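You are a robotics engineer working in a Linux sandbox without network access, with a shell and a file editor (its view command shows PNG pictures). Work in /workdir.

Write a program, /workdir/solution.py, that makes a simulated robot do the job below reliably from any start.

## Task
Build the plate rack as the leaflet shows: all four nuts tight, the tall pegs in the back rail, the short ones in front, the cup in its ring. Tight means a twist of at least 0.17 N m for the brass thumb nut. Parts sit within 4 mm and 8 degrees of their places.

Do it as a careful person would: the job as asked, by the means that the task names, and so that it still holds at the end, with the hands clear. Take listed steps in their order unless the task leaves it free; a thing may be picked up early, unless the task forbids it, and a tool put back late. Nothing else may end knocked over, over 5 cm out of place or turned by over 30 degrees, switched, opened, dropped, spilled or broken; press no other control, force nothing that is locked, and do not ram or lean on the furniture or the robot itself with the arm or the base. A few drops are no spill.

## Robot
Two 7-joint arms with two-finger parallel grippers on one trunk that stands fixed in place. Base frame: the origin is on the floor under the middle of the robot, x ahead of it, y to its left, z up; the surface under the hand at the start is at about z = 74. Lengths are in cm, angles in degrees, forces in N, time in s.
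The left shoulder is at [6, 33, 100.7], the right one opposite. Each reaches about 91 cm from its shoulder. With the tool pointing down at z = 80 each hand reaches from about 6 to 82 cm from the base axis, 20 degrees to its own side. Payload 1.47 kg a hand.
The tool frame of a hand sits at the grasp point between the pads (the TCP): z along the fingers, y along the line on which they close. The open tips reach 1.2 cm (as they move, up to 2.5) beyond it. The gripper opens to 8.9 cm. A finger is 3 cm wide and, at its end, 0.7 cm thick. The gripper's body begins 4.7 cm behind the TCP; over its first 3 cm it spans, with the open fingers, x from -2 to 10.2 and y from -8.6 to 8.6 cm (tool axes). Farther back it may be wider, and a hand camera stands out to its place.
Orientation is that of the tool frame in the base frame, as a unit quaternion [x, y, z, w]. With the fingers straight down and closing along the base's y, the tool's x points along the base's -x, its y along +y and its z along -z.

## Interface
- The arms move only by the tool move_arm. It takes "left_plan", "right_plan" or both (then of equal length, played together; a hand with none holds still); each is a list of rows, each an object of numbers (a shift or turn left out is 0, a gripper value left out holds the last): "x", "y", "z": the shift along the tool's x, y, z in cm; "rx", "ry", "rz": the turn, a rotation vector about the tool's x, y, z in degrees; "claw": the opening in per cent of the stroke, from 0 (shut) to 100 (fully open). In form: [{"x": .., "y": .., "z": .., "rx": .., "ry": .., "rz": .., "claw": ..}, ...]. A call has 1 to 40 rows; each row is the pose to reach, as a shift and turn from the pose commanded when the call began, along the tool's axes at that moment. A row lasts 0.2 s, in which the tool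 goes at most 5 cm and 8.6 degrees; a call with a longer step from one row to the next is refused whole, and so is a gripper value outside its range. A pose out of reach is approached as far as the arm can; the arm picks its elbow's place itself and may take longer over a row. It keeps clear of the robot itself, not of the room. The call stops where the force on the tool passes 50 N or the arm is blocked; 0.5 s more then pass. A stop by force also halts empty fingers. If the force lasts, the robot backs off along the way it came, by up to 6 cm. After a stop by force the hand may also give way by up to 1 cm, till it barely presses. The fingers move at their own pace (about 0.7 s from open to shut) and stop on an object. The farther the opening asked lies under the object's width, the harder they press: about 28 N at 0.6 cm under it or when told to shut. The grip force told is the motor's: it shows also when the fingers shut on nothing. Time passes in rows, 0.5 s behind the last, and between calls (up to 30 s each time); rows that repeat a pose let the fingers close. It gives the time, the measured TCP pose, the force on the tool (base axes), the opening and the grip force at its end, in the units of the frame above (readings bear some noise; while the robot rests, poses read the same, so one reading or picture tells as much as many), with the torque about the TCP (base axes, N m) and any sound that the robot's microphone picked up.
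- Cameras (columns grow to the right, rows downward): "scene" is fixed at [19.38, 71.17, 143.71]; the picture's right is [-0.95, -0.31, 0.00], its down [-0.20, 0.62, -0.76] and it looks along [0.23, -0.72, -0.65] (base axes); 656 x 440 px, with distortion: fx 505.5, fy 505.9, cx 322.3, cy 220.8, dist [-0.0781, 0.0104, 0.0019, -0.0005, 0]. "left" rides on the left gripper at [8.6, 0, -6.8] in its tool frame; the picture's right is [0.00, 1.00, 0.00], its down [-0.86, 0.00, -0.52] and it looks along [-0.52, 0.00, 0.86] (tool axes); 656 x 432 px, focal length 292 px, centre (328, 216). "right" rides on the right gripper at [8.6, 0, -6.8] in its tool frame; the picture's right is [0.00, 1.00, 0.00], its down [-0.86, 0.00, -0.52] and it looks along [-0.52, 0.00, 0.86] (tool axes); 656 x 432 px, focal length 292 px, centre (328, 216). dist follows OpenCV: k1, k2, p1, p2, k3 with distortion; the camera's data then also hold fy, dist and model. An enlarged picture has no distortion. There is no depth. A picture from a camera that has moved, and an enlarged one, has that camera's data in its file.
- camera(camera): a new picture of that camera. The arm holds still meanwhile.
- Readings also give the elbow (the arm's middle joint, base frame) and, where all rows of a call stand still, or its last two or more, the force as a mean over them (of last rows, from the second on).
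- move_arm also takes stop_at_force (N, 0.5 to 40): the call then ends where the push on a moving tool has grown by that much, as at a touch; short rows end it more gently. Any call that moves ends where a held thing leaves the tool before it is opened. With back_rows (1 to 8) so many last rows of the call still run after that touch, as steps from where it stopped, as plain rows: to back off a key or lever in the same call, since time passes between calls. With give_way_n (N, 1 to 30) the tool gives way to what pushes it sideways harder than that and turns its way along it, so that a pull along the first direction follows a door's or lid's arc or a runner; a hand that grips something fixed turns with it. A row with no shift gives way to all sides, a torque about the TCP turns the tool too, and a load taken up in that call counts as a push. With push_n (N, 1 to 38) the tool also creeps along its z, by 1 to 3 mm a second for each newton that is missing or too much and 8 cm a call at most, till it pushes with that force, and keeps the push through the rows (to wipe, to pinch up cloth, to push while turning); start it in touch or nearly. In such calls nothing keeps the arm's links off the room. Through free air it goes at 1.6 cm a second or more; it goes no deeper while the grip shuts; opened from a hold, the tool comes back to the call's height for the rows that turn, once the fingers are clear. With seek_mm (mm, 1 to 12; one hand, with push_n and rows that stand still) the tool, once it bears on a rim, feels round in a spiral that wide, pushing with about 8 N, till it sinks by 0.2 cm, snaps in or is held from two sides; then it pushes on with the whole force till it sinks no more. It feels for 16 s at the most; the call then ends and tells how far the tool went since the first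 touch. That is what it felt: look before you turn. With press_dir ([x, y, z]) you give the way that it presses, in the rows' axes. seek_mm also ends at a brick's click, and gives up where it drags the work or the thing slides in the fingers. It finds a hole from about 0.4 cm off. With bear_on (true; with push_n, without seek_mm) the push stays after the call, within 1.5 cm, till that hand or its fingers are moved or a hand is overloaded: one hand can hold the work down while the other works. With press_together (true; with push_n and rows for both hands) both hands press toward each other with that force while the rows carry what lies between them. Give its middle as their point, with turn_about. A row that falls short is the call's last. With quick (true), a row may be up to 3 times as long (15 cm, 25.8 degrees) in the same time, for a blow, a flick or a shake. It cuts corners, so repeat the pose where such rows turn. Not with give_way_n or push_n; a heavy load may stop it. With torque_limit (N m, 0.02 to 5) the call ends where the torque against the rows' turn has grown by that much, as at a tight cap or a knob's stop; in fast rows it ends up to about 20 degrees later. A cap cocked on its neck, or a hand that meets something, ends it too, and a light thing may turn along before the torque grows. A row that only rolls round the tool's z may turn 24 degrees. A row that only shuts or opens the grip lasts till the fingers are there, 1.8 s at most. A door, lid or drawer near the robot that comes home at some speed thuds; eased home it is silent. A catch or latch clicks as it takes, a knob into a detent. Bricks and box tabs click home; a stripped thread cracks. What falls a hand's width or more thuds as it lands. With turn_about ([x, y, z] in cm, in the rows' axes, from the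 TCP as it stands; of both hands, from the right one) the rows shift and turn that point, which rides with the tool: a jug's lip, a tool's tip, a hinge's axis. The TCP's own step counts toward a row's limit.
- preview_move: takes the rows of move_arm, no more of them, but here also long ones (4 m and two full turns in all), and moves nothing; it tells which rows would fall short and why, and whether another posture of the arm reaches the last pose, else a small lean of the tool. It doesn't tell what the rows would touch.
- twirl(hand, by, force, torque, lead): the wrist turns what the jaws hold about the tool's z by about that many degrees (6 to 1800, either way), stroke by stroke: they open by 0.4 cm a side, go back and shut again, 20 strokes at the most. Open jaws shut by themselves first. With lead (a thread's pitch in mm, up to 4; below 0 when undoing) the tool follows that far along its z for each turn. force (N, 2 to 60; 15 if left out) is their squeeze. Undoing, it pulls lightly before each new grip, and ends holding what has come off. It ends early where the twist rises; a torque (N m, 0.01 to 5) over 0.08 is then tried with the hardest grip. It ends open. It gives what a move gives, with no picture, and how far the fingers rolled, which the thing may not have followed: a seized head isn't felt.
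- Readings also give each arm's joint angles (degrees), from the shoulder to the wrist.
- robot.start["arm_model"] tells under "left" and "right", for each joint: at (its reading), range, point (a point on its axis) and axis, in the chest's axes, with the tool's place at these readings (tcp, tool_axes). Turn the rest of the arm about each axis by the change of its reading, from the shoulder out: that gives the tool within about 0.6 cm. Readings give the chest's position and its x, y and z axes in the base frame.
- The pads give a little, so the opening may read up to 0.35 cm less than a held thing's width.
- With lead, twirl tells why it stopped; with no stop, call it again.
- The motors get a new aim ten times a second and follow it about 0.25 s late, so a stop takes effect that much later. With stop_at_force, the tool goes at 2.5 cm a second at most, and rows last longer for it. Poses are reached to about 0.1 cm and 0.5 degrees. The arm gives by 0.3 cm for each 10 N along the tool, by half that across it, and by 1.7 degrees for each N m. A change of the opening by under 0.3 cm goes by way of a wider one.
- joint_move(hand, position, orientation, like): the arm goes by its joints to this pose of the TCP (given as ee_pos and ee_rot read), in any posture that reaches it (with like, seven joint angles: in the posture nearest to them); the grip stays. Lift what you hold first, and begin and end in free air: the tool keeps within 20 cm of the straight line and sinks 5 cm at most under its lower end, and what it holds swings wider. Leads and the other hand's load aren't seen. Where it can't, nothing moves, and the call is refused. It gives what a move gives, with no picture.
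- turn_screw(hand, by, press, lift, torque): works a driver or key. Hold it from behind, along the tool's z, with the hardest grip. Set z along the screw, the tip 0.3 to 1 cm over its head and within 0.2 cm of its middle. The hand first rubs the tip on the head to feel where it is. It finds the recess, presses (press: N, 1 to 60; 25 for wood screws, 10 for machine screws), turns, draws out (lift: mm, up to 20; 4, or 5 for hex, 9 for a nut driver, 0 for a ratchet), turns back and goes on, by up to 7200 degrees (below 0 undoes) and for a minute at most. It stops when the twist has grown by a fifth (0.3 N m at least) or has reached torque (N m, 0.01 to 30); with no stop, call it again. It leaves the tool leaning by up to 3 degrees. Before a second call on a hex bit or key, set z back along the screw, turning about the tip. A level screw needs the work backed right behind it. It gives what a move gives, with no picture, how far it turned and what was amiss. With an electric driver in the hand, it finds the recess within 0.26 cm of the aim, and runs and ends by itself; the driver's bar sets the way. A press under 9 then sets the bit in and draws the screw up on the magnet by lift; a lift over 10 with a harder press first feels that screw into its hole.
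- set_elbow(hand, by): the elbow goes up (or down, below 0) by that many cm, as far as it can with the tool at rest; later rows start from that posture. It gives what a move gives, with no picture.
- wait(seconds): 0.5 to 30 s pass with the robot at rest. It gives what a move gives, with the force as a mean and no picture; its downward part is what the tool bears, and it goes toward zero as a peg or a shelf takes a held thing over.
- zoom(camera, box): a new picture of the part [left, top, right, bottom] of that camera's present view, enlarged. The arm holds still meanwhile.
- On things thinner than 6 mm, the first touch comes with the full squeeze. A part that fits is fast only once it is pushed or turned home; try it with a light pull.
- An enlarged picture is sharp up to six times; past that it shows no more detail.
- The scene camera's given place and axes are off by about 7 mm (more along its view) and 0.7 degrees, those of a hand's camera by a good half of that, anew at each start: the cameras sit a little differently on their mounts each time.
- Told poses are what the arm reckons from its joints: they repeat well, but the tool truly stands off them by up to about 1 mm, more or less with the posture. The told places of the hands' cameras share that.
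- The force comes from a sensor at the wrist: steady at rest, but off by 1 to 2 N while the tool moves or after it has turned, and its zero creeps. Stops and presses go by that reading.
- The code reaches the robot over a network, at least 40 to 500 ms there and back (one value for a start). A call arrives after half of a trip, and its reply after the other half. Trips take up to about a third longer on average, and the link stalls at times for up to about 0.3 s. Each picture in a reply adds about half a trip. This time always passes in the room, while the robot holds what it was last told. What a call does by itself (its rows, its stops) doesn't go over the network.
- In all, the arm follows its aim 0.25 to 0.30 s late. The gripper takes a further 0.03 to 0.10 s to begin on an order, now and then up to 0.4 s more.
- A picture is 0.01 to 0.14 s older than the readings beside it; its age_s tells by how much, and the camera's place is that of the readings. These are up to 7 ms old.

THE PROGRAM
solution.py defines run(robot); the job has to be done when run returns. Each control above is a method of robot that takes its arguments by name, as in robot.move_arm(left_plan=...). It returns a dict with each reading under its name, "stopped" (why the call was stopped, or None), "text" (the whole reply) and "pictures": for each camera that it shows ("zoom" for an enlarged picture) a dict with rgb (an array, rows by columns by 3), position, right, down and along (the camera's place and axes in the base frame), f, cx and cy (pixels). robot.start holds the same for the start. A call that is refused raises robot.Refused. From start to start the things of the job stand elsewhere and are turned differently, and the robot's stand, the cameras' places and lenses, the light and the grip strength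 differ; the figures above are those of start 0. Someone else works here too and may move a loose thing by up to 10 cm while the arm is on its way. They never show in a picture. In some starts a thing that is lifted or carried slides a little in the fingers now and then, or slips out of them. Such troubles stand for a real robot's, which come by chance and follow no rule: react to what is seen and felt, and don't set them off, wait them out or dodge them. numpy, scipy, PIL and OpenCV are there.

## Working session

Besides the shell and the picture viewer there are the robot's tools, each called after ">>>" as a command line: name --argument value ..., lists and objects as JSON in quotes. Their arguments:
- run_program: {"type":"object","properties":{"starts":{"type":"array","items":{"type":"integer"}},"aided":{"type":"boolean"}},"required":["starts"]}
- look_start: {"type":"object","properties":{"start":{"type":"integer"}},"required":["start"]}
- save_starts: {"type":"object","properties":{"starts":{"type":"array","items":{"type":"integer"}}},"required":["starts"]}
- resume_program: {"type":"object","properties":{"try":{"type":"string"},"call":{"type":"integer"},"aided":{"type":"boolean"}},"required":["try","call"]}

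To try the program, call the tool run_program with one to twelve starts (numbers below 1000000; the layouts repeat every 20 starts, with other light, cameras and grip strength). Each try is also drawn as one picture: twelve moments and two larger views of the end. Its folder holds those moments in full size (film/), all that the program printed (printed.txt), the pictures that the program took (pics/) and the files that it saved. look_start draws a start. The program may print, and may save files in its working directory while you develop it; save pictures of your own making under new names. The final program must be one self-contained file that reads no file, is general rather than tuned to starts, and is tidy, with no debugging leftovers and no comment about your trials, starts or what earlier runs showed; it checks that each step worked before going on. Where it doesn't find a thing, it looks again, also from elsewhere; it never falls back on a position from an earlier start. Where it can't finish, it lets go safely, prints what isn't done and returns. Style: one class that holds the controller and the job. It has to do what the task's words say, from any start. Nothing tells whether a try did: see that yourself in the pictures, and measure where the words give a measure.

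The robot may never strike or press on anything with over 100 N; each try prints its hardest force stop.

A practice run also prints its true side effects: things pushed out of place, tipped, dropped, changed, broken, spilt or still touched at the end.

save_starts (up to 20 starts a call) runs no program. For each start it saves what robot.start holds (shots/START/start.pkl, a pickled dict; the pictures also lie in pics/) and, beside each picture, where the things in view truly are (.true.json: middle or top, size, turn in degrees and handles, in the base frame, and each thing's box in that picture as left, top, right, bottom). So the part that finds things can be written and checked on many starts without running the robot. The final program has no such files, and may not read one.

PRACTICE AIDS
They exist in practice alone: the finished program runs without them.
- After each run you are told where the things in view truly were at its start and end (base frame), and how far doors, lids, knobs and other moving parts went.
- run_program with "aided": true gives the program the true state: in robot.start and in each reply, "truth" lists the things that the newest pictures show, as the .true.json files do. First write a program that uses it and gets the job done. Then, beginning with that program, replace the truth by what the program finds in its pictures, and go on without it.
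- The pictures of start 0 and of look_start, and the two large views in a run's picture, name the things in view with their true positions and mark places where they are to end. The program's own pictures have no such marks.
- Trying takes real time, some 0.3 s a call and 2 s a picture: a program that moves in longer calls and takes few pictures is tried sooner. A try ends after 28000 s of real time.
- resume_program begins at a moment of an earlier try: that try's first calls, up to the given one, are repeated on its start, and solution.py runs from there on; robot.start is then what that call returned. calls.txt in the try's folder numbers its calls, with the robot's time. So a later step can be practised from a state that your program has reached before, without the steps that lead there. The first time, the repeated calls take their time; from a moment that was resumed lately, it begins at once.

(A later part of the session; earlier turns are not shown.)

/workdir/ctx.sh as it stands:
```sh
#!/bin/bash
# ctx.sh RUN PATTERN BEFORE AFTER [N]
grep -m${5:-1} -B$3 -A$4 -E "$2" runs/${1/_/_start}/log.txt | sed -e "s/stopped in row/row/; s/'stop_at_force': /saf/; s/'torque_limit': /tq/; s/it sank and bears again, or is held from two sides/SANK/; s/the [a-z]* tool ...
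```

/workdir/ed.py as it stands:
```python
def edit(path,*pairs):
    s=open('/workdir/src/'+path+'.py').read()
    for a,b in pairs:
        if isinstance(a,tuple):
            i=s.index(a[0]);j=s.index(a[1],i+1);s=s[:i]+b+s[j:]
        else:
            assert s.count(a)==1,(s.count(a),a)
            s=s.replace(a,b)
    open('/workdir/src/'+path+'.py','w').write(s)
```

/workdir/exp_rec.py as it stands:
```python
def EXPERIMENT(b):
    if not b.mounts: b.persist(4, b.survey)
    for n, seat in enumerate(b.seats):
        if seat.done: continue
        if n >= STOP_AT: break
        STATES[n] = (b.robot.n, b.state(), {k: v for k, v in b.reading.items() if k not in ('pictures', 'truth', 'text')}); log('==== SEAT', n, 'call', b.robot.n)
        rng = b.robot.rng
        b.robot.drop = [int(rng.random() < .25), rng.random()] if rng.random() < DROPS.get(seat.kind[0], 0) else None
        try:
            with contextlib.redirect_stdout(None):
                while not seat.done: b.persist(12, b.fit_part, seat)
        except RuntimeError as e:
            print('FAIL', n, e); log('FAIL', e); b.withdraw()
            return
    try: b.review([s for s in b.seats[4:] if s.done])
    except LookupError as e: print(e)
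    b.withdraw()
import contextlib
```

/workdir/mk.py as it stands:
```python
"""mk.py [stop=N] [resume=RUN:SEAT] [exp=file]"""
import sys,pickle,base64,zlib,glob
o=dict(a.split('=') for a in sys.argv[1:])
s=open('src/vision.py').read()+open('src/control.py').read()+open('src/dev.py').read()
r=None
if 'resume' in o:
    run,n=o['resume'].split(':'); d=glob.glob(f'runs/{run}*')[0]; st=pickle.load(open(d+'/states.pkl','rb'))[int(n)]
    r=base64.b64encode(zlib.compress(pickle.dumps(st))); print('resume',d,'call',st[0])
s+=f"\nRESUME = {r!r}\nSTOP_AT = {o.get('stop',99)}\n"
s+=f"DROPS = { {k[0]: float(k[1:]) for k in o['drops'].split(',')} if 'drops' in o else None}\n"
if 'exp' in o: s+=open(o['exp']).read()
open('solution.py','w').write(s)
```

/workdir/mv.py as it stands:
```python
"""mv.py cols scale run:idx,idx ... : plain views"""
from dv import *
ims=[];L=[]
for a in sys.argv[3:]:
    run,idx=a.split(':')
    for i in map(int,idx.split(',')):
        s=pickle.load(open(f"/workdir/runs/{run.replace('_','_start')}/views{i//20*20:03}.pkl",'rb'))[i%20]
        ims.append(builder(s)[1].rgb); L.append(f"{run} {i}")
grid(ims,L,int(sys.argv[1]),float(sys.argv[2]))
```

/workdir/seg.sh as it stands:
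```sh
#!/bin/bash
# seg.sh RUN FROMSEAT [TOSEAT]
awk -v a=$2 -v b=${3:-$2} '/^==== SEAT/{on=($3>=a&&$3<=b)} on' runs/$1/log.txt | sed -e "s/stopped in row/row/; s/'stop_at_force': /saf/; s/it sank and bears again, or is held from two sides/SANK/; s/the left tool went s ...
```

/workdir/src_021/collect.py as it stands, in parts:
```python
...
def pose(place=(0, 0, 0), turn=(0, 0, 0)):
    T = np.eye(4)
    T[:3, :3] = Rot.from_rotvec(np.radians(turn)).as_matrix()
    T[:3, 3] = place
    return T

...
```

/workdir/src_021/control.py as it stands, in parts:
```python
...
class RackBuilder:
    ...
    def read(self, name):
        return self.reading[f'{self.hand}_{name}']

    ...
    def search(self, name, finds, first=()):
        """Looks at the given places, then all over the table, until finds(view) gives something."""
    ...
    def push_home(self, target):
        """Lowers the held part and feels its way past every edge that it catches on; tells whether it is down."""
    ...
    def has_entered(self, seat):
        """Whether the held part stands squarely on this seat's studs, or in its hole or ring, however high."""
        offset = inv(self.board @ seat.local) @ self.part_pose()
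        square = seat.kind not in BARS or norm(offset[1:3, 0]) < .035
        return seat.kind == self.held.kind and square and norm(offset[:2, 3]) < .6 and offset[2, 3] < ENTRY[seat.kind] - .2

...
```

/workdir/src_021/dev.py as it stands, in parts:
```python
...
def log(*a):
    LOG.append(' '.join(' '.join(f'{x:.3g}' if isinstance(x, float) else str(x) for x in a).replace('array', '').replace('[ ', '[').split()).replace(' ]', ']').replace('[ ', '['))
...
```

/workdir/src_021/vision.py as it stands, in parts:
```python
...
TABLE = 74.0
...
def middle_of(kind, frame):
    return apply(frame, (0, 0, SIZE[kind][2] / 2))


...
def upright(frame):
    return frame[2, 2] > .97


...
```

View /workdir/pics/m.png

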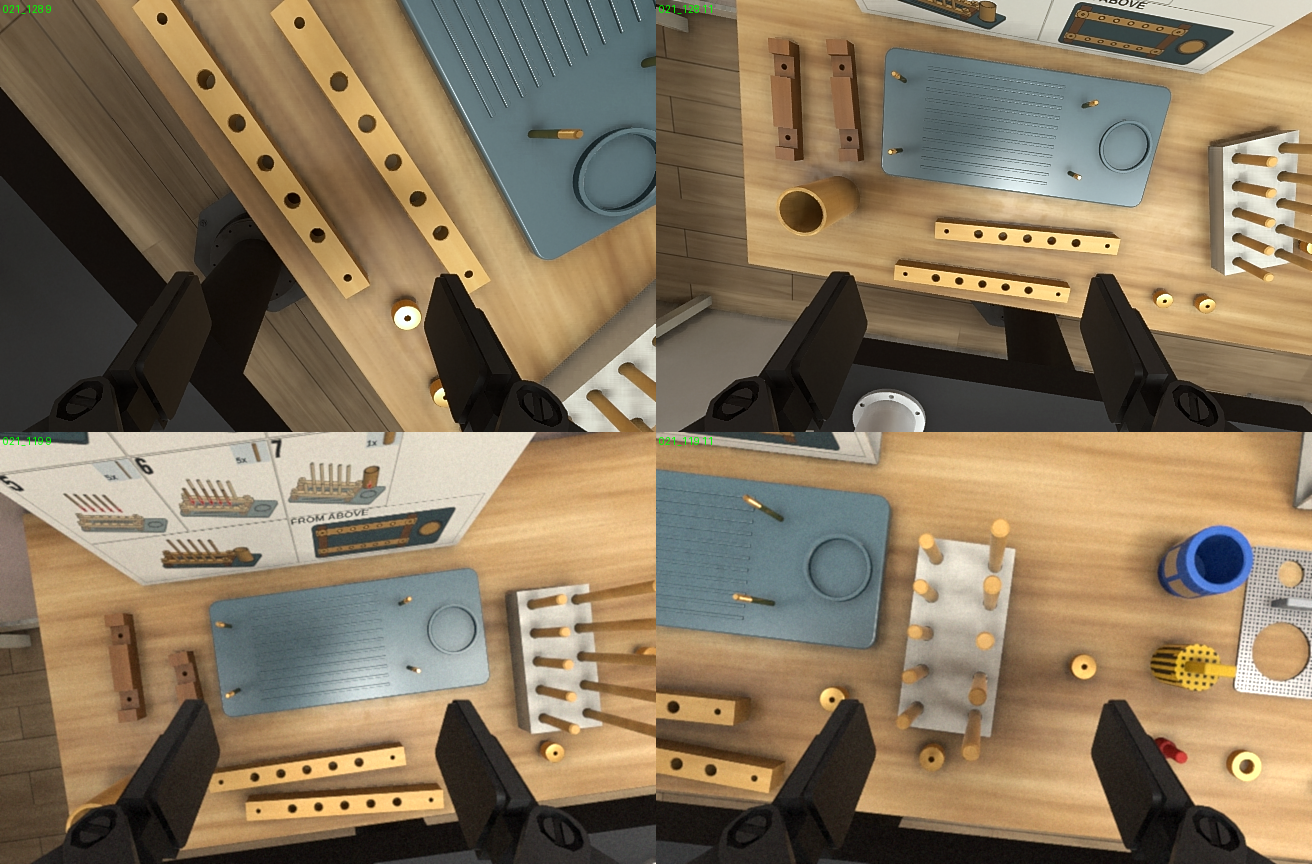

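```bash
cd /workdir && cat > t20.py <<'E'
import glob,re,sys,numpy as np,collections
np.set_printoptions(precision=2,suppress=True)
G=collections.defaultdict(list);Z=collections.defaultdict(list);S=collections.defaultdict(list)
for a in sys.argv[1:]:
  for run in sorted(glob.glob(f'runs/{a}_*')):
    for seg in open(run+'/log.txt').read().split('==== SEAT ')[1:]:
        seg=seg[seg.rfind('\nplan '):]
        p=re.search(r'plan (.*?) (left|right) \S+ \[([^\]]*)\]',seg); g=re.findall(r'\ngap (?:after seek )?\D+? (\S+) \[',seg)
        c=re.findall(r'\ngrip \D+ change \[([^\]]*)\] (\S+) (\S+)',seg)
        if p and g and c:
            t=round(float(p[3].split()[4])); k=(p[1],t if p[1]=='nut' else '')
            G[k].append(float(g[-1])); Z[k].append([float(x) for x in c[0][0].split()]+[float(c[0][1])])
        for m in re.finditer(r'\n(sight \D+|frame|rack|board) \[[^\]]*\] (\S+) (\S+)',seg): S[m[1]].append((float(m[2]),float(m[3])))
for k in sorted(G):
    z=np.array(Z[k]); print(k,len(G[k]),'gap',np.percentile(G[k],(0,10,50,90,100)),'dz',np.percentile(z[:,2],(0,50,100)),'pitch',np.percentile(z[:,4],(0,50,100)),'share',np.percentile(z[:,6],(0,10)))
for k in sorted(S): print(k,len(S[k]),np.percentile(S[k],(0,1,5,50),axis=0).T.ravel())
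E
python3 t20.py 020 021
```

```text
('bearer', '') 48 gap [-0.1  -0.06  0.02  0.06  0.26] dz [-0.14  0.01  0.09] pitch [-0.7   0.02  0.52] share [0.86 0.9 ]
('cup', '') 22 gap [-0.08 -0.02  0.02  0.05  0.07] dz [-0.03  0.    0.49] pitch [-0.23  0.15  1.1 ] share [0.91 0.93]
('nut', 0) 40 gap [0.41 0.44 0.61 0.65 0.65] dz [0.01 0.03 0.04] pitch [0.13 0.26 0.36] share [0.91 0.95]
('nut', 8) 48 gap [0.41 0.59 0.62 0.67 0.76] dz [0.02 0.04 0.05] pitch [0.23 0.36 0.42] share [0.95 0.97]
('nut', 16) 5 gap [0.33 0.45 0.66 0.75 0.79] dz [0.04 0.05 0.06] pitch [0.23 0.28 0.38] share [0.94 0.94]
('nut', 24) 3 gap [0.68 0.68 0.72 0.78 0.79] dz [0.05 0.13 0.16] pitch [0.25 2.92 3.22] share [0.98 0.98]
('rail', '') 48 gap [-0.1  -0.02  0.01  0.05  0.12] dz [-0.22 -0.02  0.06] pitch [-0.34  0.23  0.66] share [0.85 0.95]
('short peg', '') 116 gap [-0.09 -0.03  0.02  0.07  0.28] dz [-0.18  0.    0.38] pitch [-1.99  0.42  2.31] share [0.85 0.9 ]
('tall peg', '') 120 gap [-0.25 -0.06  0.03  0.08  0.14] dz [-0.17 -0.01  0.08] pitch [-1.67  0.22  0.72] share [0.87 0.92]
board 144 [0.73 0.77 0.83 0.97 0.13 0.13 0.14 0.39]
frame 128 [0.94 0.95 0.97 0.99 0.23 0.27 0.29 0.44]
rack 288 [0.78 0.83 0.89 0.97 0.15 0.15 0.17 0.41]
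sight bearer 144 [0.74 0.82 0.86 0.99 0.25 0.26 0.26 0.57]
sight cup 90 [0.   0.73 0.88 0.97 0.   0.16 0.32 1.  ]
sight nut 387 [0.   0.   0.73 0.95 0.   0.   0.79 1.  ]
sight rail 144 [0.75 0.93 0.96 0.99 0.52 0.56 0.6  0.75]
sight short peg 459 [0.48 0.62 0.69 0.92 0.4  0.42 0.44 1.  ]
sight tall peg 473 [0.   0.54 0.65 0.9  0.   0.42 0.44 1.  ]
```

```bash
cd /workdir && python3 - <<'E'
from ed import edit
edit('control',("((-4, -5.2, -30), (4, 5.2, -8.5))","((-4.6, -5.2, -30), (4.6, 5.2, -7.7))"),
("""                    self.loose[kind].append(result.pose)
                    return [result.pose]
""","""                    on_table = kind == 'nut' and upright(result.pose) and result.pose[2, 3] < TABLE + .5
                    self.loose[kind].append(pose((*middle_of(kind, result.pose)[:2], TABLE)) if on_table else result.pose)
                    return self.loose[kind]
"""),
("    def push_home(self, target):","    def push_home(self, target, leeway):"),
("        home = .8 if kind == 'nut' else .28\n","        home = leeway + (.8 if kind == 'nut' else .28)\n"),
("        for _ in range(4):\n            if not self.has_entered(seat):","        for leeway in (0, .12, .2, .28):  # a part that always stops at one height is down, and its grip was misjudged\n            if not self.has_entered(seat):"),
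("self.push_home(target):","self.push_home(target, leeway):"))
E
python3 mk.py exp=exp_rec.py drops=t.22,s.22,c.8
```

```text
(no output)
```

>>> run_program --starts '[128,129,130,131,132,134,136,137,140,141,143,146]'

```text
start 128: the program ran to its end; ended at 1268 s after 690 calls; force stops 0; side effects: none; picture: runs/022_start128/film.png
truly, at the start (base frame, cm): blue drip board middle [57.4, 20.4, 76.8], turned -87.0 degrees; notched bearer middle [56.9, 42.8, 75.0], turned -81.0 degrees; peg rail middle [35.7, 21.6, 75.0], turned -88.0 degrees; notched bearer middle [55.7, 50.2, 75.0], turned 93.0 degrees; peg rail middle [43.7, 16.7, 75.0], turned -85.0 degrees; short peg middle [59.1, -6.7, 77.9], turned -67.0 degrees; short peg middle [55.8, -8.1, 77.9], turned -67.0 degrees; short peg middle [52.5, -9.5, 77.9], turned -67.0 degrees; short peg middle [49.2, -10.9, 77.9], turned -67.0 degrees; short peg middle [45.9, -12.4, 77.9], turned -67.0 degrees; tall peg middle [61.3, -11.8, 80.1], turned -67.0 degrees; tall peg middle [58.0, -13.2, 80.1], turned -67.0 degrees; tall peg middle [54.7, -14.7, 80.1], turned -67.0 degrees; tall peg middle [51.4, -16.1, 80.1], turned -67.0 degrees; tall peg middle [48.1, -17.5, 80.1], turned -67.0 degrees; cutlery cup middle [44.6, 43.5, 78.5], turned -97.0 degrees
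truly, at the end (base frame, cm): blue drip board middle [57.1, 20.2, 76.8], turned -88.0 degrees; notched bearer middle [57.4, 13.0, 76.2], turned -88.0 degrees; peg rail middle [61.1, 24.4, 77.4], turned -88.0 degrees; notched bearer middle [56.5, 35.4, 76.2], turned 93.0 degrees; peg rail middle [52.7, 24.1, 77.4], turned -88.0 degrees; short peg middle [53.0, 17.3, 80.3], turned -90.0 degrees; short peg middle [52.9, 20.7, 80.3], turned -165.0 degrees; short peg middle [52.7, 24.1, 80.3], turned -178.0 degrees; short peg middle [52.6, 27.5, 80.3], turned 5.0 degrees; short peg middle [52.5, 30.9, 80.3], turned 2.0 degrees; tall peg middle [61.2, 21.1, 82.5], turned -118.0 degrees; tall peg middle [61.1, 24.4, 82.5], turned -165.0 degrees; tall peg middle [61.0, 27.9, 82.5], turned -162.0 degrees; tall peg middle [60.8, 31.2, 82.5], turned 17.0 degrees; tall peg middle [61.4, 17.7, 82.5], turned -120.0 degrees; cutlery cup middle [57.6, 6.7, 79.7], turned 171.0 degrees

start 129: the program ran to its end; ended at 1436 s after 684 calls; force stops 0; side effects: none; picture: runs/022_start129/film.png
truly, at the start (base frame, cm): blue drip board middle [54.9, 16.3, 76.8], turned -91.0 degrees; notched bearer middle [55.2, 38.6, 75.0], turned -85.0 degrees; peg rail middle [38.8, 15.0, 75.0], turned -89.0 degrees; notched bearer middle [42.6, 46.1, 75.0], turned -115.0 degrees; peg rail middle [43.4, 11.5, 75.0], turned -89.0 degrees; short peg middle [67.5, -17.6, 77.9], turned -119.0 degrees; short peg middle [64.4, -15.9, 77.9], turned -119.0 degrees; short peg middle [61.2, -14.1, 77.9], turned -119.0 degrees; short peg middle [58.1, -12.4, 77.9], turned -119.0 degrees; short peg middle [55.0, -10.6, 77.9], turned -119.0 degrees; tall peg middle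 [64.8, -22.5, 80.1], turned -119.0 degrees; tall peg middle [61.7, -20.8, 80.1], turned -119.0 degrees; tall peg middle [58.5, -19.0, 80.1], turned -119.0 degrees; tall peg middle [55.4, -17.3, 80.1], turned -119.0 degrees; tall peg middle [52.2, -15.5, 80.1], turned -119.0 degrees; cutlery cup middle [38.2, 36.0, 78.5], turned -120.0 degrees
truly, at the end (base frame, cm): blue drip board middle [54.6, 16.4, 76.8], turned -91.0 degrees; notched bearer middle [54.7, 31.6, 76.2], turned -91.0 degrees; peg rail middle [58.9, 20.4, 77.4], turned -91.0 degrees; notched bearer middle [54.5, 9.2, 76.2], turned -91.0 degrees; peg rail middle [50.4, 20.5, 77.4], turned -91.0 degrees; short peg middle [50.4, 13.6, 80.3], turned -76.0 degrees; short peg middle [50.4, 17.1, 80.3], turned 0.0 degrees; short peg middle [50.5, 20.5, 80.3], turned 179.0 degrees; short peg middle [50.5, 23.8, 80.3], turned 120.0 degrees; short peg middle [50.5, 27.2, 80.3], turned 179.0 degrees; tall peg middle [58.8, 13.6, 82.5], turned 1.0 degrees; tall peg middle [58.8, 17.0, 82.5], turned 179.0 degrees; tall peg middle [58.9, 20.4, 82.5], turned -170.0 degrees; tall peg middle [58.9, 23.8, 82.5], turned 180.0 degrees; tall peg middle [58.9, 27.2, 82.5], turned 180.0 degrees; cutlery cup middle [54.5, 2.9, 79.7], turned 80.0 degrees

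start 130: the program ran to its end; ended at 1506 s after 763 calls; force stops 5, the hardest at 75 N; side effects: plate rack leaflet on the floor; picture: runs/022_start130/film.png
truly, at the start (base frame, cm): blue drip board middle [57.3, 2.0, 76.8], turned -91.0 degrees; notched bearer middle [56.1, 26.6, 75.0], turned -98.0 degrees; peg rail middle [34.6, -1.3, 75.0], turned -91.0 degrees; notched bearer middle [62.8, 34.5, 75.0], turned -92.0 degrees; peg rail middle [43.4, 6.3, 75.0], turned -76.0 degrees; short peg middle [66.9, -26.8, 77.9], turned -105.0 degrees; short peg middle [63.4, -25.9, 77.9], turned -105.0 degrees; short peg middle [59.9, -25.0, 77.9], turned -105.0 degrees; short peg middle [56.4, -24.1, 77.9], turned -105.0 degrees; short peg middle [52.9, -23.2, 77.9], turned -105.0 degrees; tall peg middle [65.5, -32.2, 80.1], turned -105.0 degrees; tall peg middle [62.0, -31.3, 80.1], turned -105.0 degrees; tall peg middle [58.5, -30.4, 80.1], turned -105.0 degrees; tall peg middle [55.0, -29.5, 80.1], turned -105.0 degrees; tall peg middle [51.5, -28.6, 80.1], turned -105.0 degrees; cutlery cup middle [41.0, 28.7, 78.5], turned 18.0 degrees
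truly, at the end (base frame, cm): blue drip board middle [56.9, 2.1, 76.8], turned -90.0 degrees; notched bearer middle [56.9, -5.1, 76.2], turned -90.0 degrees; peg rail middle [61.2, 6.1, 77.4], turned -90.0 degrees; notched bearer middle [57.0, 17.3, 76.2], turned -91.0 degrees; peg rail middle [52.7, 6.2, 77.4], turned -90.0 degrees; short peg middle [52.7, -0.6, 80.3], turned 37.0 degrees; short peg middle [52.7, 2.7, 80.3], turned 88.0 degrees; short peg middle [52.7, 6.1, 80.3], turned 88.0 degrees; short peg middle [52.7, 9.5, 80.3], turned -1.0 degrees; short peg middle [52.8, 12.9, 80.3], turned 0.0 degrees; tall peg middle [61.1, -0.7, 82.5], turned 6.0 degrees; tall peg middle [61.1, 2.7, 82.5], turned 11.0 degrees; tall peg middle [61.2, 6.0, 82.5], turned 11.0 degrees; tall peg middle [61.2, 9.5, 82.5], turned 11.0 degrees; tall peg middle [61.2, 12.9, 82.5], turned -34.0 degrees; cutlery cup middle [56.9, -11.5, 79.7], turned 135.0 degrees

start 131: the program ran to its end; ended at 1242 s after 640 calls; force stops 0; side effects: none; picture: runs/022_start131/film.png
truly, at the start (base frame, cm): blue drip board middle [55.4, 11.5, 76.8], turned -88.0 degrees; notched bearer middle [53.1, 37.8, 75.0], turned -43.0 degrees; peg rail middle [35.3, 18.5, 75.0], turned -89.0 degrees; notched bearer middle [52.3, 47.5, 75.0], turned -96.0 degrees; peg rail middle [42.8, 16.8, 75.0], turned -85.0 degrees; short peg middle [60.6, -18.7, 77.9], turned -124.0 degrees; short peg middle [57.6, -16.7, 77.9], turned -124.0 degrees; short peg middle [54.6, -14.7, 77.9], turned -124.0 degrees; short peg middle [51.6, -12.7, 77.9], turned -124.0 degrees; short peg middle [48.6, -10.7, 77.9], turned -124.0 degrees; tall peg middle [57.5, -23.4, 80.1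], turned -124.0 degrees; tall peg middle [54.5, -21.4, 80.1], turned -124.0 degrees; tall peg middle [51.5, -19.4, 80.1], turned -124.0 degrees; tall peg middle [48.5, -17.4, 80.1], turned -124.0 degrees; tall peg middle [45.5, -15.4, 80.1], turned -124.0 degrees; cutlery cup middle [38.2, 40.1, 78.5], turned 32.0 degrees
truly, at the end (base frame, cm): blue drip board middle [55.0, 11.8, 76.8], turned -88.0 degrees; notched bearer middle [55.3, 4.5, 76.2], turned -88.0 degrees; peg rail middle [59.1, 15.8, 77.4], turned -88.0 degrees; notched bearer middle [54.6, 27.0, 76.2], turned -88.0 degrees; peg rail middle [50.7, 15.7, 77.4], turned -88.0 degrees; short peg middle [50.9, 8.9, 80.3], turned 126.0 degrees; short peg middle [50.8, 12.3, 80.3], turned -178.0 degrees; short peg middle [50.7, 15.7, 80.3], turned -154.0 degrees; short peg middle [50.6, 19.1, 80.3], turned 166.0 degrees; short peg middle [50.5, 22.5, 80.3], turned -178.0 degrees; tall peg middle [59.3, 9.1, 82.5], turned -164.0 degrees; tall peg middle [59.2, 12.5, 82.5], turned -178.0 degrees; tall peg middle [59.1, 15.8, 82.5], turned 157.0 degrees; tall peg middle [59.0, 19.2, 82.5], turned -176.0 degrees; tall peg middle [58.9, 22.6, 82.5], turned -178.0 degrees; cutlery cup middle [55.5, -1.8, 79.7], turned -51.0 degrees

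start 132: the program ran to its end; ended at 1350 s after 706 calls; force stops 0; side effects: none; picture: runs/022_start132/film.png
truly, at the start (base frame, cm): blue drip board middle [60.1, 10.0, 76.8], turned -88.0 degrees; notched bearer middle [74.4, 41.0, 75.0], turned 85.0 degrees; peg rail middle [40.5, 7.4, 75.0], turned -95.0 degrees; notched bearer middle [59.8, 34.5, 75.0], turned 79.0 degrees; peg rail middle [48.4, 8.4, 75.0], turned -91.0 degrees; short peg middle [68.5, -21.1, 77.9], turned -112.0 degrees; short peg middle [65.2, -19.7, 77.9], turned -112.0 degrees; short peg middle [61.9, -18.3, 77.9], turned -112.0 degrees; short peg middle [58.6, -17.0, 77.9], turned -112.0 degrees; short peg middle [55.2, -15.6, 77.9], turned -112.0 degrees; tall peg middle [66.4, -26.3, 80.1], turned -112.0 degrees; tall peg middle [63.1, -24.9, 80.1], turned -112.0 degrees; tall peg middle [59.8, -23.5, 80.1], turned -112.0 degrees; tall peg middle [56.4, -22.2, 80.1], turned -112.0 degrees; tall peg middle [53.1, -20.8, 80.1], turned -112.0 degrees; cutlery cup middle [45.4, 32.4, 78.5], turned 142.0 degrees
truly, at the end (base frame, cm): blue drip board middle [59.9, 10.0, 76.8], turned -88.0 degrees; notched bearer middle [59.3, 25.2, 76.2], turned 92.0 degrees; peg rail middle [63.9, 14.2, 77.4], turned -88.0 degrees; notched bearer middle [60.2, 2.8, 76.2], turned 92.0 degrees; peg rail middle [55.5, 13.9, 77.4], turned -88.0 degrees; short peg middle [55.8, 7.1, 80.3], turned -43.0 degrees; short peg middle [55.6, 10.5, 80.3], turned -7.0 degrees; short peg middle [55.5, 13.9, 80.3], turned 3.0 degrees; short peg middle [55.4, 17.3, 80.3], turned 60.0 degrees; short peg middle [55.2, 20.7, 80.3], turned -177.0 degrees; tall peg middle [64.2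, 7.5, 82.5], turned 11.0 degrees; tall peg middle [64.0, 10.8, 82.5], turned 2.0 degrees; tall peg middle [63.9, 14.2, 82.5], turned -166.0 degrees; tall peg middle [63.8, 17.6, 82.5], turned -175.0 degrees; tall peg middle [63.6, 21.0, 82.5], turned -178.0 degrees; cutlery cup middle [60.4, -3.5, 79.7], turned -45.0 degrees

start 134: the program ran to its end; ended at 1482 s after 710 calls; force stops 0; side effects: none; picture: runs/022_start134/film.png
truly, at the start (base frame, cm): blue drip board middle [46.3, 24.9, 76.8], turned -89.0 degrees; notched bearer middle [52.8, 52.3, 75.0], turned 77.0 degrees; peg rail middle [26.5, 24.2, 75.0], turned -97.0 degrees; notched bearer middle [35.3, 55.9, 75.0], turned 69.0 degrees; peg rail middle [33.7, 21.4, 75.0], turned -87.0 degrees; short peg middle [54.8, -0.6, 77.9], turned -64.0 degrees; short peg middle [51.5, -2.1, 77.9], turned -64.0 degrees; short peg middle [48.3, -3.7, 77.9], turned -64.0 degrees; short peg middle [45.1, -5.3, 77.9], turned -64.0 degrees; short peg middle [41.8, -6.8, 77.9], turned -64.0 degrees; tall peg middle [57.2, -5.6, 80.1], turned -64.0 degrees; tall peg middle [54.0, -7.2, 80.1], turned -64.0 degrees; tall peg middle [50.7, -8.7, 80.1], turned -64.0 degrees; tall peg middle [47.5, -10.3, 80.1], turned -64.0 degrees; tall peg middle [44.2, -11.9, 80.1], turned -64.0 degrees; cutlery cup middle [28.5, 47.5, 78.5], turned -89.0 degrees
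truly, at the end (base frame, cm): blue drip board middle [46.0, 24.8, 76.8], turned -89.0 degrees; notched bearer middle [45.7, 40.0, 76.2], turned 91.0 degrees; peg rail middle [50.1, 28.9, 77.4], turned -89.0 degrees; notched bearer middle [46.2, 17.7, 76.2], turned 91.0 degrees; peg rail middle [41.7, 28.8, 77.4], turned -89.0 degrees; short peg middle [29.5, 21.9, 77.5], turned 10.0 degrees; short peg middle [41.7, 28.8, 80.3], turned -164.0 degrees; short peg middle [52.2, 3.0, 74.6], turned 148.0 degrees; short peg middle [41.6, 32.2, 80.3], turned -87.0 degrees; short peg middle [41.5, 35.6, 80.3], turned 7.0 degrees; tall peg middle [50.3, 22.1, 82.5], turned -104.0 degrees; tall peg middle [50.2, 25.5, 82.5], turned 92.0 degrees; tall peg middle [50.1, 28.9, 82.5], turned 1.0 degrees; tall peg middle [50.1, 32.3, 82.5], turned 0.0 degrees; tall peg middle [50.0, 35.7, 82.5], turned 11.0 degrees; cutlery cup middle [28.5, 47.5, 78.5], turned -89.0 degrees
FAIL 16 a step went wrong time and again

start 136: the program ran to its end; ended at 1757 s after 764 calls; force stops 0; side effects: none; picture: runs/022_start136/film.png
truly, at the start (base frame, cm): blue drip board middle [61.7, 16.9, 76.8], turned -92.0 degrees; notched bearer middle [62.2, 42.4, 75.0], turned -113.0 degrees; peg rail middle [39.7, 17.3, 75.0], turned -91.0 degrees; notched bearer middle [68.5, 49.8, 75.0], turned -88.0 degrees; peg rail middle [47.3, 21.4, 75.0], turned -78.0 degrees; short peg middle [66.9, -4.8, 77.9], turned -87.0 degrees; short peg middle [63.3, -5.0, 77.9], turned -87.0 degrees; short peg middle [59.7, -5.2, 77.9], turned -87.0 degrees; short peg middle [56.1, -5.3, 77.9], turned -87.0 degrees; short peg middle [52.6, -5.5, 77.9], turned -87.0 degrees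; tall peg middle [67.2, -10.4, 80.1], turned -87.0 degrees; tall peg middle [63.6, -10.6, 80.1], turned -87.0 degrees; tall peg middle [60.0, -10.7, 80.1], turned -87.0 degrees; tall peg middle [56.4, -10.9, 80.1], turned -87.0 degrees; tall peg middle [52.8, -11.1, 80.1], turned -87.0 degrees; cutlery cup middle [45.9, 42.9, 78.5], turned -4.0 degrees
truly, at the end (base frame, cm): blue drip board middle [61.3, 16.9, 76.8], turned -91.0 degrees; notched bearer middle [61.1, 9.7, 76.2], turned -91.0 degrees; peg rail middle [65.6, 20.9, 77.4], turned -91.0 degrees; notched bearer middle [61.7, 32.1, 76.2], turned -91.0 degrees; peg rail middle [57.2, 21.1, 77.4], turned -91.0 degrees; short peg middle [57.1, 14.3, 80.3], turned -150.0 degrees; short peg middle [57.1, 17.7, 80.3], turned -168.0 degrees; short peg middle [57.2, 21.0, 80.3], turned 179.0 degrees; short peg middle [57.3, 24.4, 80.3], turned 179.0 degrees; short peg middle [57.4, 27.9, 80.3], turned -1.0 degrees; tall peg middle [65.4, 14.0, 82.5], turned -136.0 degrees; tall peg middle [65.5, 17.5, 82.5], turned 89.0 degrees; tall peg middle [65.6, 20.9, 82.5], turned 178.0 degrees; tall peg middle [65.6, 24.2, 82.5], turned -12.0 degrees; tall peg middle [65.7, 27.6, 82.5], turned -170.0 degrees; cutlery cup middle [61.0, 3.4, 79.7], turned -93.0 degrees

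start 137: the program ran to its end; ended at 1501 s after 757 calls; force stops 0; side effects: none; picture: runs/022_start137/film.png
truly, at the start (base frame, cm): blue drip board middle [47.4, 21.9, 76.8], turned -92.0 degrees; notched bearer middle [48.7, 43.2, 75.0], turned -95.0 degrees; peg rail middle [28.9, 19.9, 75.0], turned -92.0 degrees; notched bearer middle [47.4, 53.9, 75.0], turned -92.0 degrees; peg rail middle [33.3, 18.1, 75.0], turned -90.0 degrees; short peg middle [53.3, -10.8, 77.9], turned -107.0 degrees; short peg middle [49.8, -9.7, 77.9], turned -107.0 degrees; short peg middle [46.4, -8.6, 77.9], turned -107.0 degrees; short peg middle [43.0, -7.5, 77.9], turned -107.0 degrees; short peg middle [39.5, -6.4, 77.9], turned -107.0 degrees; tall peg middle [51.6, -16.1, 80.1], turned -107.0 degrees; tall peg middle [48.1, -15.0, 80.1], turned -107.0 degrees; tall peg middle [44.7, -13.9, 80.1], turned -107.0 degrees; tall peg middle [41.3, -12.8, 80.1], turned -107.0 degrees; tall peg middle [37.8, -11.8, 80.1], turned -107.0 degrees; cutlery cup middle [32.9, 51.5, 78.5], turned -108.0 degrees
truly, at the end (base frame, cm): blue drip board middle [47.3, 21.8, 76.8], turned -92.0 degrees; notched bearer middle [47.0, 14.7, 76.2], turned -92.0 degrees; peg rail middle [51.7, 25.7, 77.4], turned -92.0 degrees; notched bearer middle [47.9, 37.0, 76.2], turned -92.0 degrees; peg rail middle [43.3, 26.0, 77.4], turned -92.0 degrees; short peg middle [43.0, 19.2, 80.3], turned -132.0 degrees; short peg middle [43.1, 22.6, 80.3], turned -175.0 degrees; short peg middle [43.2, 26.0, 80.3], turned 178.0 degrees; short peg middle [43.4, 29.4, 80.3], turned 178.0 degrees; short peg middle [43.5, 32.8, 80.3], turned 178.0 degrees; tall peg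 middle [51.7, 25.7, 82.5], turned -152.0 degrees; tall peg middle [51.4, 18.9, 82.5], turned -2.0 degrees; tall peg middle [51.8, 29.1, 82.5], turned -172.0 degrees; tall peg middle [52.0, 32.5, 82.5], turned -173.0 degrees; tall peg middle [51.5, 22.3, 82.5], turned -112.0 degrees; cutlery cup middle [46.8, 8.4, 79.7], turned 169.0 degrees

start 140: the program ran to its end; ended at 1718 s after 751 calls; force stops 0; side effects: none; picture: runs/022_start140/film.png
truly, at the start (base frame, cm): blue drip board middle [52.7, 5.8, 76.8], turned -91.0 degrees; notched bearer middle [48.7, 28.8, 75.0], turned -96.0 degrees; peg rail middle [30.4, 6.2, 75.0], turned -87.0 degrees; notched bearer middle [55.9, 35.2, 75.0], turned -91.0 degrees; peg rail middle [36.8, 6.2, 75.0], turned -83.0 degrees; short peg middle [59.7, -24.4, 77.9], turned -83.0 degrees; short peg middle [56.1, -24.8, 77.9], turned -83.0 degrees; short peg middle [52.6, -25.3, 77.9], turned -83.0 degrees; short peg middle [49.0, -25.7, 77.9], turned -83.0 degrees; short peg middle [45.4, -26.1, 77.9], turned -83.0 degrees; tall peg middle [60.4, -29.9, 80.1], turned -83.0 degrees; tall peg middle [56.8, -30.4, 80.1], turned -83.0 degrees; tall peg middle [53.2, -30.8, 80.1], turned -83.0 degrees; tall peg middle [49.7, -31.2, 80.1], turned -83.0 degrees; tall peg middle [46.1, -31.7, 80.1], turned -83.0 degrees; cutlery cup middle [34.3, 32.9, 78.5], turned -77.0 degrees
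truly, at the end (base frame, cm): blue drip board middle [52.4, 5.8, 76.8], turned -91.0 degrees; notched bearer middle [52.4, -1.4, 76.2], turned -91.0 degrees; peg rail middle [56.7, 9.8, 77.4], turned -91.0 degrees; notched bearer middle [52.6, 21.1, 76.2], turned -91.0 degrees; peg rail middle [48.3, 9.8, 77.4], turned -91.0 degrees; short peg middle [48.2, 3.0, 80.3], turned -77.0 degrees; short peg middle [48.2, 6.4, 80.3], turned -1.0 degrees; short peg middle [48.3, 9.8, 80.3], turned 0.0 degrees; short peg middle [48.3, 13.2, 80.3], turned 0.0 degrees; short peg middle [48.4, 16.6, 80.3], turned 0.0 degrees; tall peg middle [56.6, 3.0, 82.5], turned -50.0 degrees; tall peg middle [56.6, 6.4, 82.5], turned -1.0 degrees; tall peg middle [56.7, 9.8, 82.5], turned 39.0 degrees; tall peg middle [56.7, 13.2, 82.5], turned -1.0 degrees; tall peg middle [56.7, 16.6, 82.5], turned -105.0 degrees; cutlery cup middle [35.9, -17.0, 78.5], turned -50.0 degrees
FAIL 18 no cup is to be seen

start 141: the program ran to its end; ended at 1802 s after 888 calls; force stops 0; side effects: none; picture: runs/022_start141/film.png
truly, at the start (base frame, cm): blue drip board middle [47.3, 24.9, 76.8], turned -91.0 degrees; notched bearer middle [33.6, 54.4, 75.0], turned -60.0 degrees; peg rail middle [27.2, 23.2, 75.0], turned -82.0 degrees; notched bearer middle [59.1, 53.8, 75.0], turned -96.0 degrees; peg rail middle [36.2, 35.4, 75.0], turned -89.0 degrees; short peg middle [59.7, -6.0, 77.9], turned -104.0 degrees; short peg middle [56.2, -5.1, 77.9], turned -104.0 degrees; short peg middle [52.7, -4.2, 77.9], turned -104.0 degrees; short peg middle [49.2, -3.4, 77.9], turned -104.0 degrees; short peg middle [45.7, -2.5, 77.9], turned -104.0 degrees; tall peg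 middle [58.3, -11.4, 80.1], turned -104.0 degrees; tall peg middle [54.8, -10.5, 80.1], turned -104.0 degrees; tall peg middle [51.3, -9.7, 80.1], turned -104.0 degrees; tall peg middle [47.8, -8.8, 80.1], turned -104.0 degrees; tall peg middle [44.3, -7.9, 80.1], turned -104.0 degrees; brass thumb nut middle [34.5, 17.0, 74.7], turned -89.0 degrees
truly, at the end (base frame, cm): 
FAIL 18 no cup is to be seen

start 143: the program ran to its end; ended at 1419 s after 723 calls; force stops 0; side effects: none; picture: runs/022_start143/film.png
truly, at the start (base frame, cm): blue drip board middle [44.8, 16.4, 76.8], turned -90.0 degrees; notched bearer middle [43.8, 40.2, 75.0], turned 102.0 degrees; peg rail middle [26.3, 26.6, 75.0], turned -87.0 degrees; notched bearer middle [49.2, 48.5, 75.0], turned 77.0 degrees; peg rail middle [32.6, 17.3, 75.0], turned -88.0 degrees; short peg middle [55.0, -10.1, 77.9], turned -109.0 degrees; short peg middle [51.6, -8.9, 77.9], turned -109.0 degrees; short peg middle [48.2, -7.8, 77.9], turned -109.0 degrees; short peg middle [44.8, -6.6, 77.9], turned -109.0 degrees; short peg middle [41.4, -5.4, 77.9], turned -109.0 degrees; tall peg middle [53.2, -15.4, 80.1], turned -109.0 degrees; tall peg middle [49.8, -14.2, 80.1], turned -109.0 degrees; tall peg middle [46.4, -13.1, 80.1], turned -109.0 degrees; tall peg middle [43.0, -11.9, 80.1], turned -109.0 degrees; tall peg middle [39.6, -10.7, 80.1], turned -109.0 degrees; cutlery cup middle [33.2, 50.8, 78.5], turned -104.0 degrees
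truly, at the end (base frame, cm): blue drip board middle [44.5, 16.4, 76.8], turned -90.0 degrees; notched bearer middle [44.4, 9.3, 76.2], turned 89.0 degrees; peg rail middle [48.7, 20.4, 77.4], turned -90.0 degrees; notched bearer middle [44.6, 31.6, 76.2], turned 89.0 degrees; peg rail middle [40.3, 20.5, 77.4], turned -90.0 degrees; short peg middle [40.3, 17.1, 80.3], turned -135.0 degrees; short peg middle [40.3, 20.5, 80.3], turned 179.0 degrees; short peg middle [40.3, 13.7, 80.3], turned -49.0 degrees; short peg middle [40.3, 23.9, 80.3], turned 179.0 degrees; short peg middle [40.3, 27.3, 80.3], turned 180.0 degrees; tall peg middle [48.7, 13.6, 82.5], turned -100.0 degrees; tall peg middle [48.7, 17.0, 82.5], turned 180.0 degrees; tall peg middle [48.7, 20.4, 82.5], turned 179.0 degrees; tall peg middle [48.8, 23.8, 82.5], turned 179.0 degrees; tall peg middle [48.8, 27.2, 82.5], turned 179.0 degrees; cutlery cup middle [44.5, 2.9, 79.7], turned 166.0 degrees

start 146: the program ran to its end; ended at 1319 s after 682 calls; force stops 0; side effects: none; picture: runs/022_start146/film.png
truly, at the start (base frame, cm): blue drip board middle [51.4, 6.6, 76.8], turned -91.0 degrees; notched bearer middle [48.5, 27.7, 75.0], turned -92.0 degrees; peg rail middle [30.2, 16.4, 75.0], turned -91.0 degrees; notched bearer middle [56.0, 37.8, 75.0], turned 101.0 degrees; peg rail middle [38.3, 9.8, 75.0], turned -99.0 degrees; short peg middle [56.0, -17.6, 77.9], turned -74.0 degrees; short peg middle [52.5, -18.6, 77.9], turned -74.0 degrees; short peg middle [49.1, -19.6, 77.9], turned -74.0 degrees; short peg middle [45.6, -20.5, 77.9], turned -74.0 degrees; short peg middle [42.1, -21.5, 77.9], turned -74.0 degrees; tall peg middle [57.5, -23.0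, 80.1], turned -74.0 degrees; tall peg middle [54.0, -24.0, 80.1], turned -74.0 degrees; tall peg middle [50.6, -25.0, 80.1], turned -74.0 degrees; tall peg middle [47.1, -25.9, 80.1], turned -74.0 degrees; tall peg middle [43.7, -26.9, 80.1], turned -74.0 degrees; cutlery cup middle [39.2, 36.6, 78.5], turned -98.0 degrees
truly, at the end (base frame, cm): blue drip board middle [51.0, 6.7, 76.8], turned -90.0 degrees; notched bearer middle [50.9, -0.5, 76.2], turned -90.0 degrees; peg rail middle [55.2, 10.7, 77.4], turned -90.0 degrees; notched bearer middle [51.1, 21.9, 76.2], turned 90.0 degrees; peg rail middle [46.8, 10.7, 77.4], turned -90.0 degrees; short peg middle [46.8, 3.9, 80.3], turned -1.0 degrees; short peg middle [46.8, 7.3, 80.3], turned -1.0 degrees; short peg middle [46.8, 10.7, 80.3], turned 3.0 degrees; short peg middle [46.8, 14.1, 80.3], turned -10.0 degrees; short peg middle [46.9, 17.5, 80.3], turned 29.0 degrees; tall peg middle [55.1, 3.9, 82.5], turned 157.0 degrees; tall peg middle [55.1, 7.3, 82.5], turned -1.0 degrees; tall peg middle [55.1, 10.7, 82.5], turned 0.0 degrees; tall peg middle [55.2, 14.1, 82.5], turned -95.0 degrees; tall peg middle [55.2, 17.5, 82.5], turned -105.0 degrees; brass thumb nut middle [46.9, 21.9, 79.1], turned 128.0 degrees
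FAIL 18 no cup is to be seen
```

```bash
cd /workdir && python3 ev.py 022; W=190 ./ctx.sh 022_130 'passed its limit' 9 6 1; grep -n 'passed its limit' runs/022_start130/log.txt | cut -c1-110
```

```text
022_start128 
  8: D s (z76.8 u-0.4 0.94)
  12: UP
  17: D heldup
  18: D s (z78.4 u1.0 1.)
022_start129 
  10: D heldup
  12: D heldup
  13: D heldup
  14: D s (z78.5 u1.0 1.) moved s (z78.5 u1.0 1.)
  18: D s (z78.4 u1.0 1.)
022_start130 
  15: D s (z78.6 u1.0 1.)
  16: D s (z78.7 u1.0 1.)
  17: D s (z78.7 u1.0 1.) heldup*4 unseen s (z77.4 u1.0 1.) unseen s (z77.4 u1.0 1.) unseen s (z77.4 u1.0 1.) unseen s (z77.4 u1.0 1.) heldup
  18: D s (z78.6 u1.0 0.99)
022_start131 
  17: D s (z77.3 u0.0 0.87) UP
  18: D s (z79.7 u1.0 0.95)
022_start132 
  3: moved s (z74.9 u1.0 0.97)
  9: D heldup
  14: D s (z78.5 u1.0 1.) moved s (z78.5 u1.0 1.)
  16: D heldup
  18: D s (z78.5 u1.0 1.)
022_start134 
  6: nostud s (z76.0 u1.0 0.93)
  11: D s (z80.8 u1.0 1.)
  14: D s (z78.6 u1.0 1.)
  15: D s (z74.5 u0.0 0.95)
  16: D s (z74.6 u0.0 0.97) UP noreach*10 FAIL
022_start136 
  8: D s x s (z80.4 u1.0 0.8)
  9: D s (z75.8 u-0.0 0.93) c45 miss s (z75.8 u-0.0 0.95) c47.3 DRAW s (z75.7 u0.0 0.97) UP
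  11: D s x (z80.8 u1.0 1.)
  18: D s (z76.8 u-0.0 1.) UP s*2 x s (z78.6 u1.0 1.)
022_start137 
  8: D s (z75.8 u0.0 0.97) UP moved s (z74.5 u-0.0 0.96)
  10: D s*2 x (z77.2 u0.2 0.65) s x*2 s (z74.6 u-0.0 0.87)
  11: D UP
  12: D s (z74.6 u-0.0 0.93) miss s (z74.5 u-0.0 0.93) UP
  18: D s (z79.7 u1.0 0.94)
022_start140 
  3: stuck s (z77.4 u1.0 0.94)
  10: D s (z80.8 u1.0 1.)
  12: D s (z77.1 u-0.0 0.86) UP
  17: D s*2 (z77.3 u1.0 1.)
  18: D s (z76.9 u0.0 1.) UP s*4 x s*2 x*2 s*9 (z74.8 u0.0 0.65) s FAIL
022_start141 
  4: moved s*2 x s x s x*2 s x*3 s x s x*3 s x s x s x s*2 x s x s x*2 s*2 x (z78.7 u-0.0 0.88)
  10: moved s x*2 s (z79.9 u1.0 0.87)
  11: D s (z80.8 u1.0 1.)
  18: D s (z76.8 u-0.0 1.) miss s (z76.8 u-0.0 1.) UP s (z76.8 u0.0 0.93) UP s*6 x s*5 x*2 s*3 x*2 s x s FAIL
022_start143 
  3: miss s (z75.1 u0.0 0.74) (z78.0 u-0.2 0.66) (z76.4 u-0.0 0.73) s (z74.9 u1.0 0.98)
  12: D s (z77.1 u0.3 0.9) UP s (z74.5 u-0.0 0.96) UP
  15: D s (z75.7 u0.0 0.97) c102 UP moved s (z74.5 u0.0 0.96)
  17: UP
022_start146 
  9: D heldup
  12: D s (z75.8 u0.0 0.96) UP
  18: D s*11 x s x s*4 FAIL
strays 2 [([61.96, -13.09, 78.65, 1. , 1. , 1.])]
plan short peg right 0.446 [61.96 -13.09 81.15 -0. 0.] [52.91 -0.63 82.75 89.15 -0.03] 0
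#579 t1130.8 r mv 2 [59.92 -11.35 91.4] [65. 15. 0.3] o2.11/0 J -7 28 44 -47 ez 127
#580 t1134.3 r mv 14 [61.97 -13.09 87.64] [0. -0.2 0.3] o2.11/0 J 10 11 59 24 ez 124
#581 V127 sight 4.6
sight short peg [-0.01 -0.03 0. 0. -0. -0.] 0.917 1
#582 t1135.9 r mv 4 [61.92 -13.16 85.15] [0. -0.2 0.3] o2.11/0 J 10 11 56 24 ez 123
#583 t1139.1 r mv 13 {saf7} [61.91 -13.16 81.09] [0. -0.2 0.3] F [0.3 -0.1 0.1] M [0. 0.05 0.01] o2.11/0 J 11 10 50 25 ez 122
#584 t1140.3 r mv 2 [61.91 -13.15 81.17] [0. -0.2 0.3] o1.21/23 J 11 10 50 25 ez 122
#585 t1145.3 r mv 21 [56.54 -0.03 92.41] [90. 0.7 1.5] o1.21/23 J 11 28 64 -48 ez 124 row 20: the force on the tool passed its limit at 73 N (the readings are from after the stop) MEAS
TROUBLE the arm was held up on its way (row 20 (right hand): the force on the tool passed its limit at 73 N (the readings are from after the stop); the commanded pose is now the measured one
#586 t1146.7 r mv 4 [56.27 0.17 92.18] [90.1 1.5 1.8] o1.21/23 J 10 29 63 -48 ez 124 row 3: the force on the tool passed its limit at 75 N (the readings are from after the stop) MEAS
TROUBLE the arm was held up on its way (row 3 (right hand): the force on the tool passed its limit at 75 N (the readings are from after the stop); the commanded pose is now the measured one)
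#587 t1149.1 r mv 10 [56.7 -0.04 91.98] [90.7 3.7 1.5] o1.21/22 J 9 29 61 -50 ez 124 row 9: the force on the tool passed its limit at 68 N (the readings are from after the stop) MEAS
TROUBLE the arm was held up on its way (row 9 (right hand): the force on the tool passed its limit at 68 N (the readings are from after the stop); the commanded pose is now the measured one)
#588 t1151.5 r mv 10 [56.67 0.07 91.88] [90.6 3.2 0.9] o1.21/23 J 9 29 62 -50 ez 124 row 9: the force on the tool passed its limit at 61 N (the readings are from after the stop) MEAS
795:#585 t1145.3 r mv 21 [56.54 -0.03 92.41] [90. 0.7 1.5] o1.21/23 J 11 28 64 -48 ez 124 stopped in row 20: t
796:TROUBLE the arm was held up on its way (stopped in row 20 (right hand): the force on the tool passed its l
797:#586 t1146.7 r mv 4 [56.27 0.17 92.18] [90.1 1.5 1.8] o1.21/23 J 10 29 63 -48 ez 124 stopped in row 3: the
798:TROUBLE the arm was held up on its way (stopped in row 3 (right hand): the force on the tool passed its li
799:#587 t1149.1 r mv 10 [56.7 -0.04 91.98] [90.7 3.7 1.5] o1.21/22 J 9 29 61 -50 ez 124 stopped in row 9: the
800:TROUBLE the arm was held up on its way (stopped in row 9 (right hand): the force on the tool passed its li
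801:#588 t1151.5 r mv 10 [56.67 0.07 91.88] [90.6 3.2 0.9] o1.21/23 J 9 29 62 -50 ez 124 stopped in row 9: the
802:TROUBLE the arm was held up on its way (stopped in row 9 (right hand): the force on the tool passed its li
955:#702 t1421.6 r mv 7 [53.36 22.6 96.78] [47.9 31.6 0.3] o1.21/23 J 39 14 31 11 ez 123 stopped in row 4: the
956:TROUBLE the arm was held up on its way (stopped in row 4 (right hand): the force on the tool passed its li
```

```bash
cd /workdir && W=150 ./seg.sh 022_start130 17 | grep -E ' V[0-9]+|^grip' | tr '\n' ' ' | cut -c1-900; grep -E 'leaflet' runs/022_start130/log.txt; python3 mv.py 3 .66 022_130:124,125,127,128,129,131
```

```text
#565 V122 look_closely 1.8 #566 V123 sight 4.2 #574 V124 view_from_above 1 #576 V125 view_from_above 2.9 #578 V126 view_from_above 2.5 #581 V127 sight 4.6 #590 V128 measure_grip 2.1 grip short peg change [1.99 0.02 -0.06 0.03 -12.93 0.] 0.0741 0.574 #592 V129 measure_grip 2.1 grip short peg change [-2.03 -0.03 -0.42 -0.1 9.5 0.01] 0.6 0.532 #594 V130 measure_grip 2.1 grip short peg change [2.12 0.01 -0.63 0.01 -11.61 0.] 0.125 0.426 #601 V131 view_from_above 1 #603 V132 view_from_above 3 #605 V133 view_from_above 2.5 #608 V134 sight 4.6 #613 V135 measure_grip 2.1 grip short peg change [0.96 -0.03 -0.16 -0.05 -5.95 -0.] 0.0755 0.564 #615 V136 measure_grip 2.1 grip short peg change [-1.81 -0.02 -0.32 -0.11 8.44 0.01] 0.625 0.511 #617 V137 measure_grip 2.1 grip short peg change [1.21 -0.01 -0.63 -0.02 -11.12 -0.] 0.111 0.574 #624 V138 view_from_above 1 #627 V139 view_from_above 3 #629 V140 
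board [57.35 5.7 74. -0. -0. -91.2] leaflet [67.41 2.75 74. 0. 0. -89.99]
board [57.37 5.99 74. -0. -0. -91.08] leaflet [84.3 18.6 74. 0. 0. -89.94]
```

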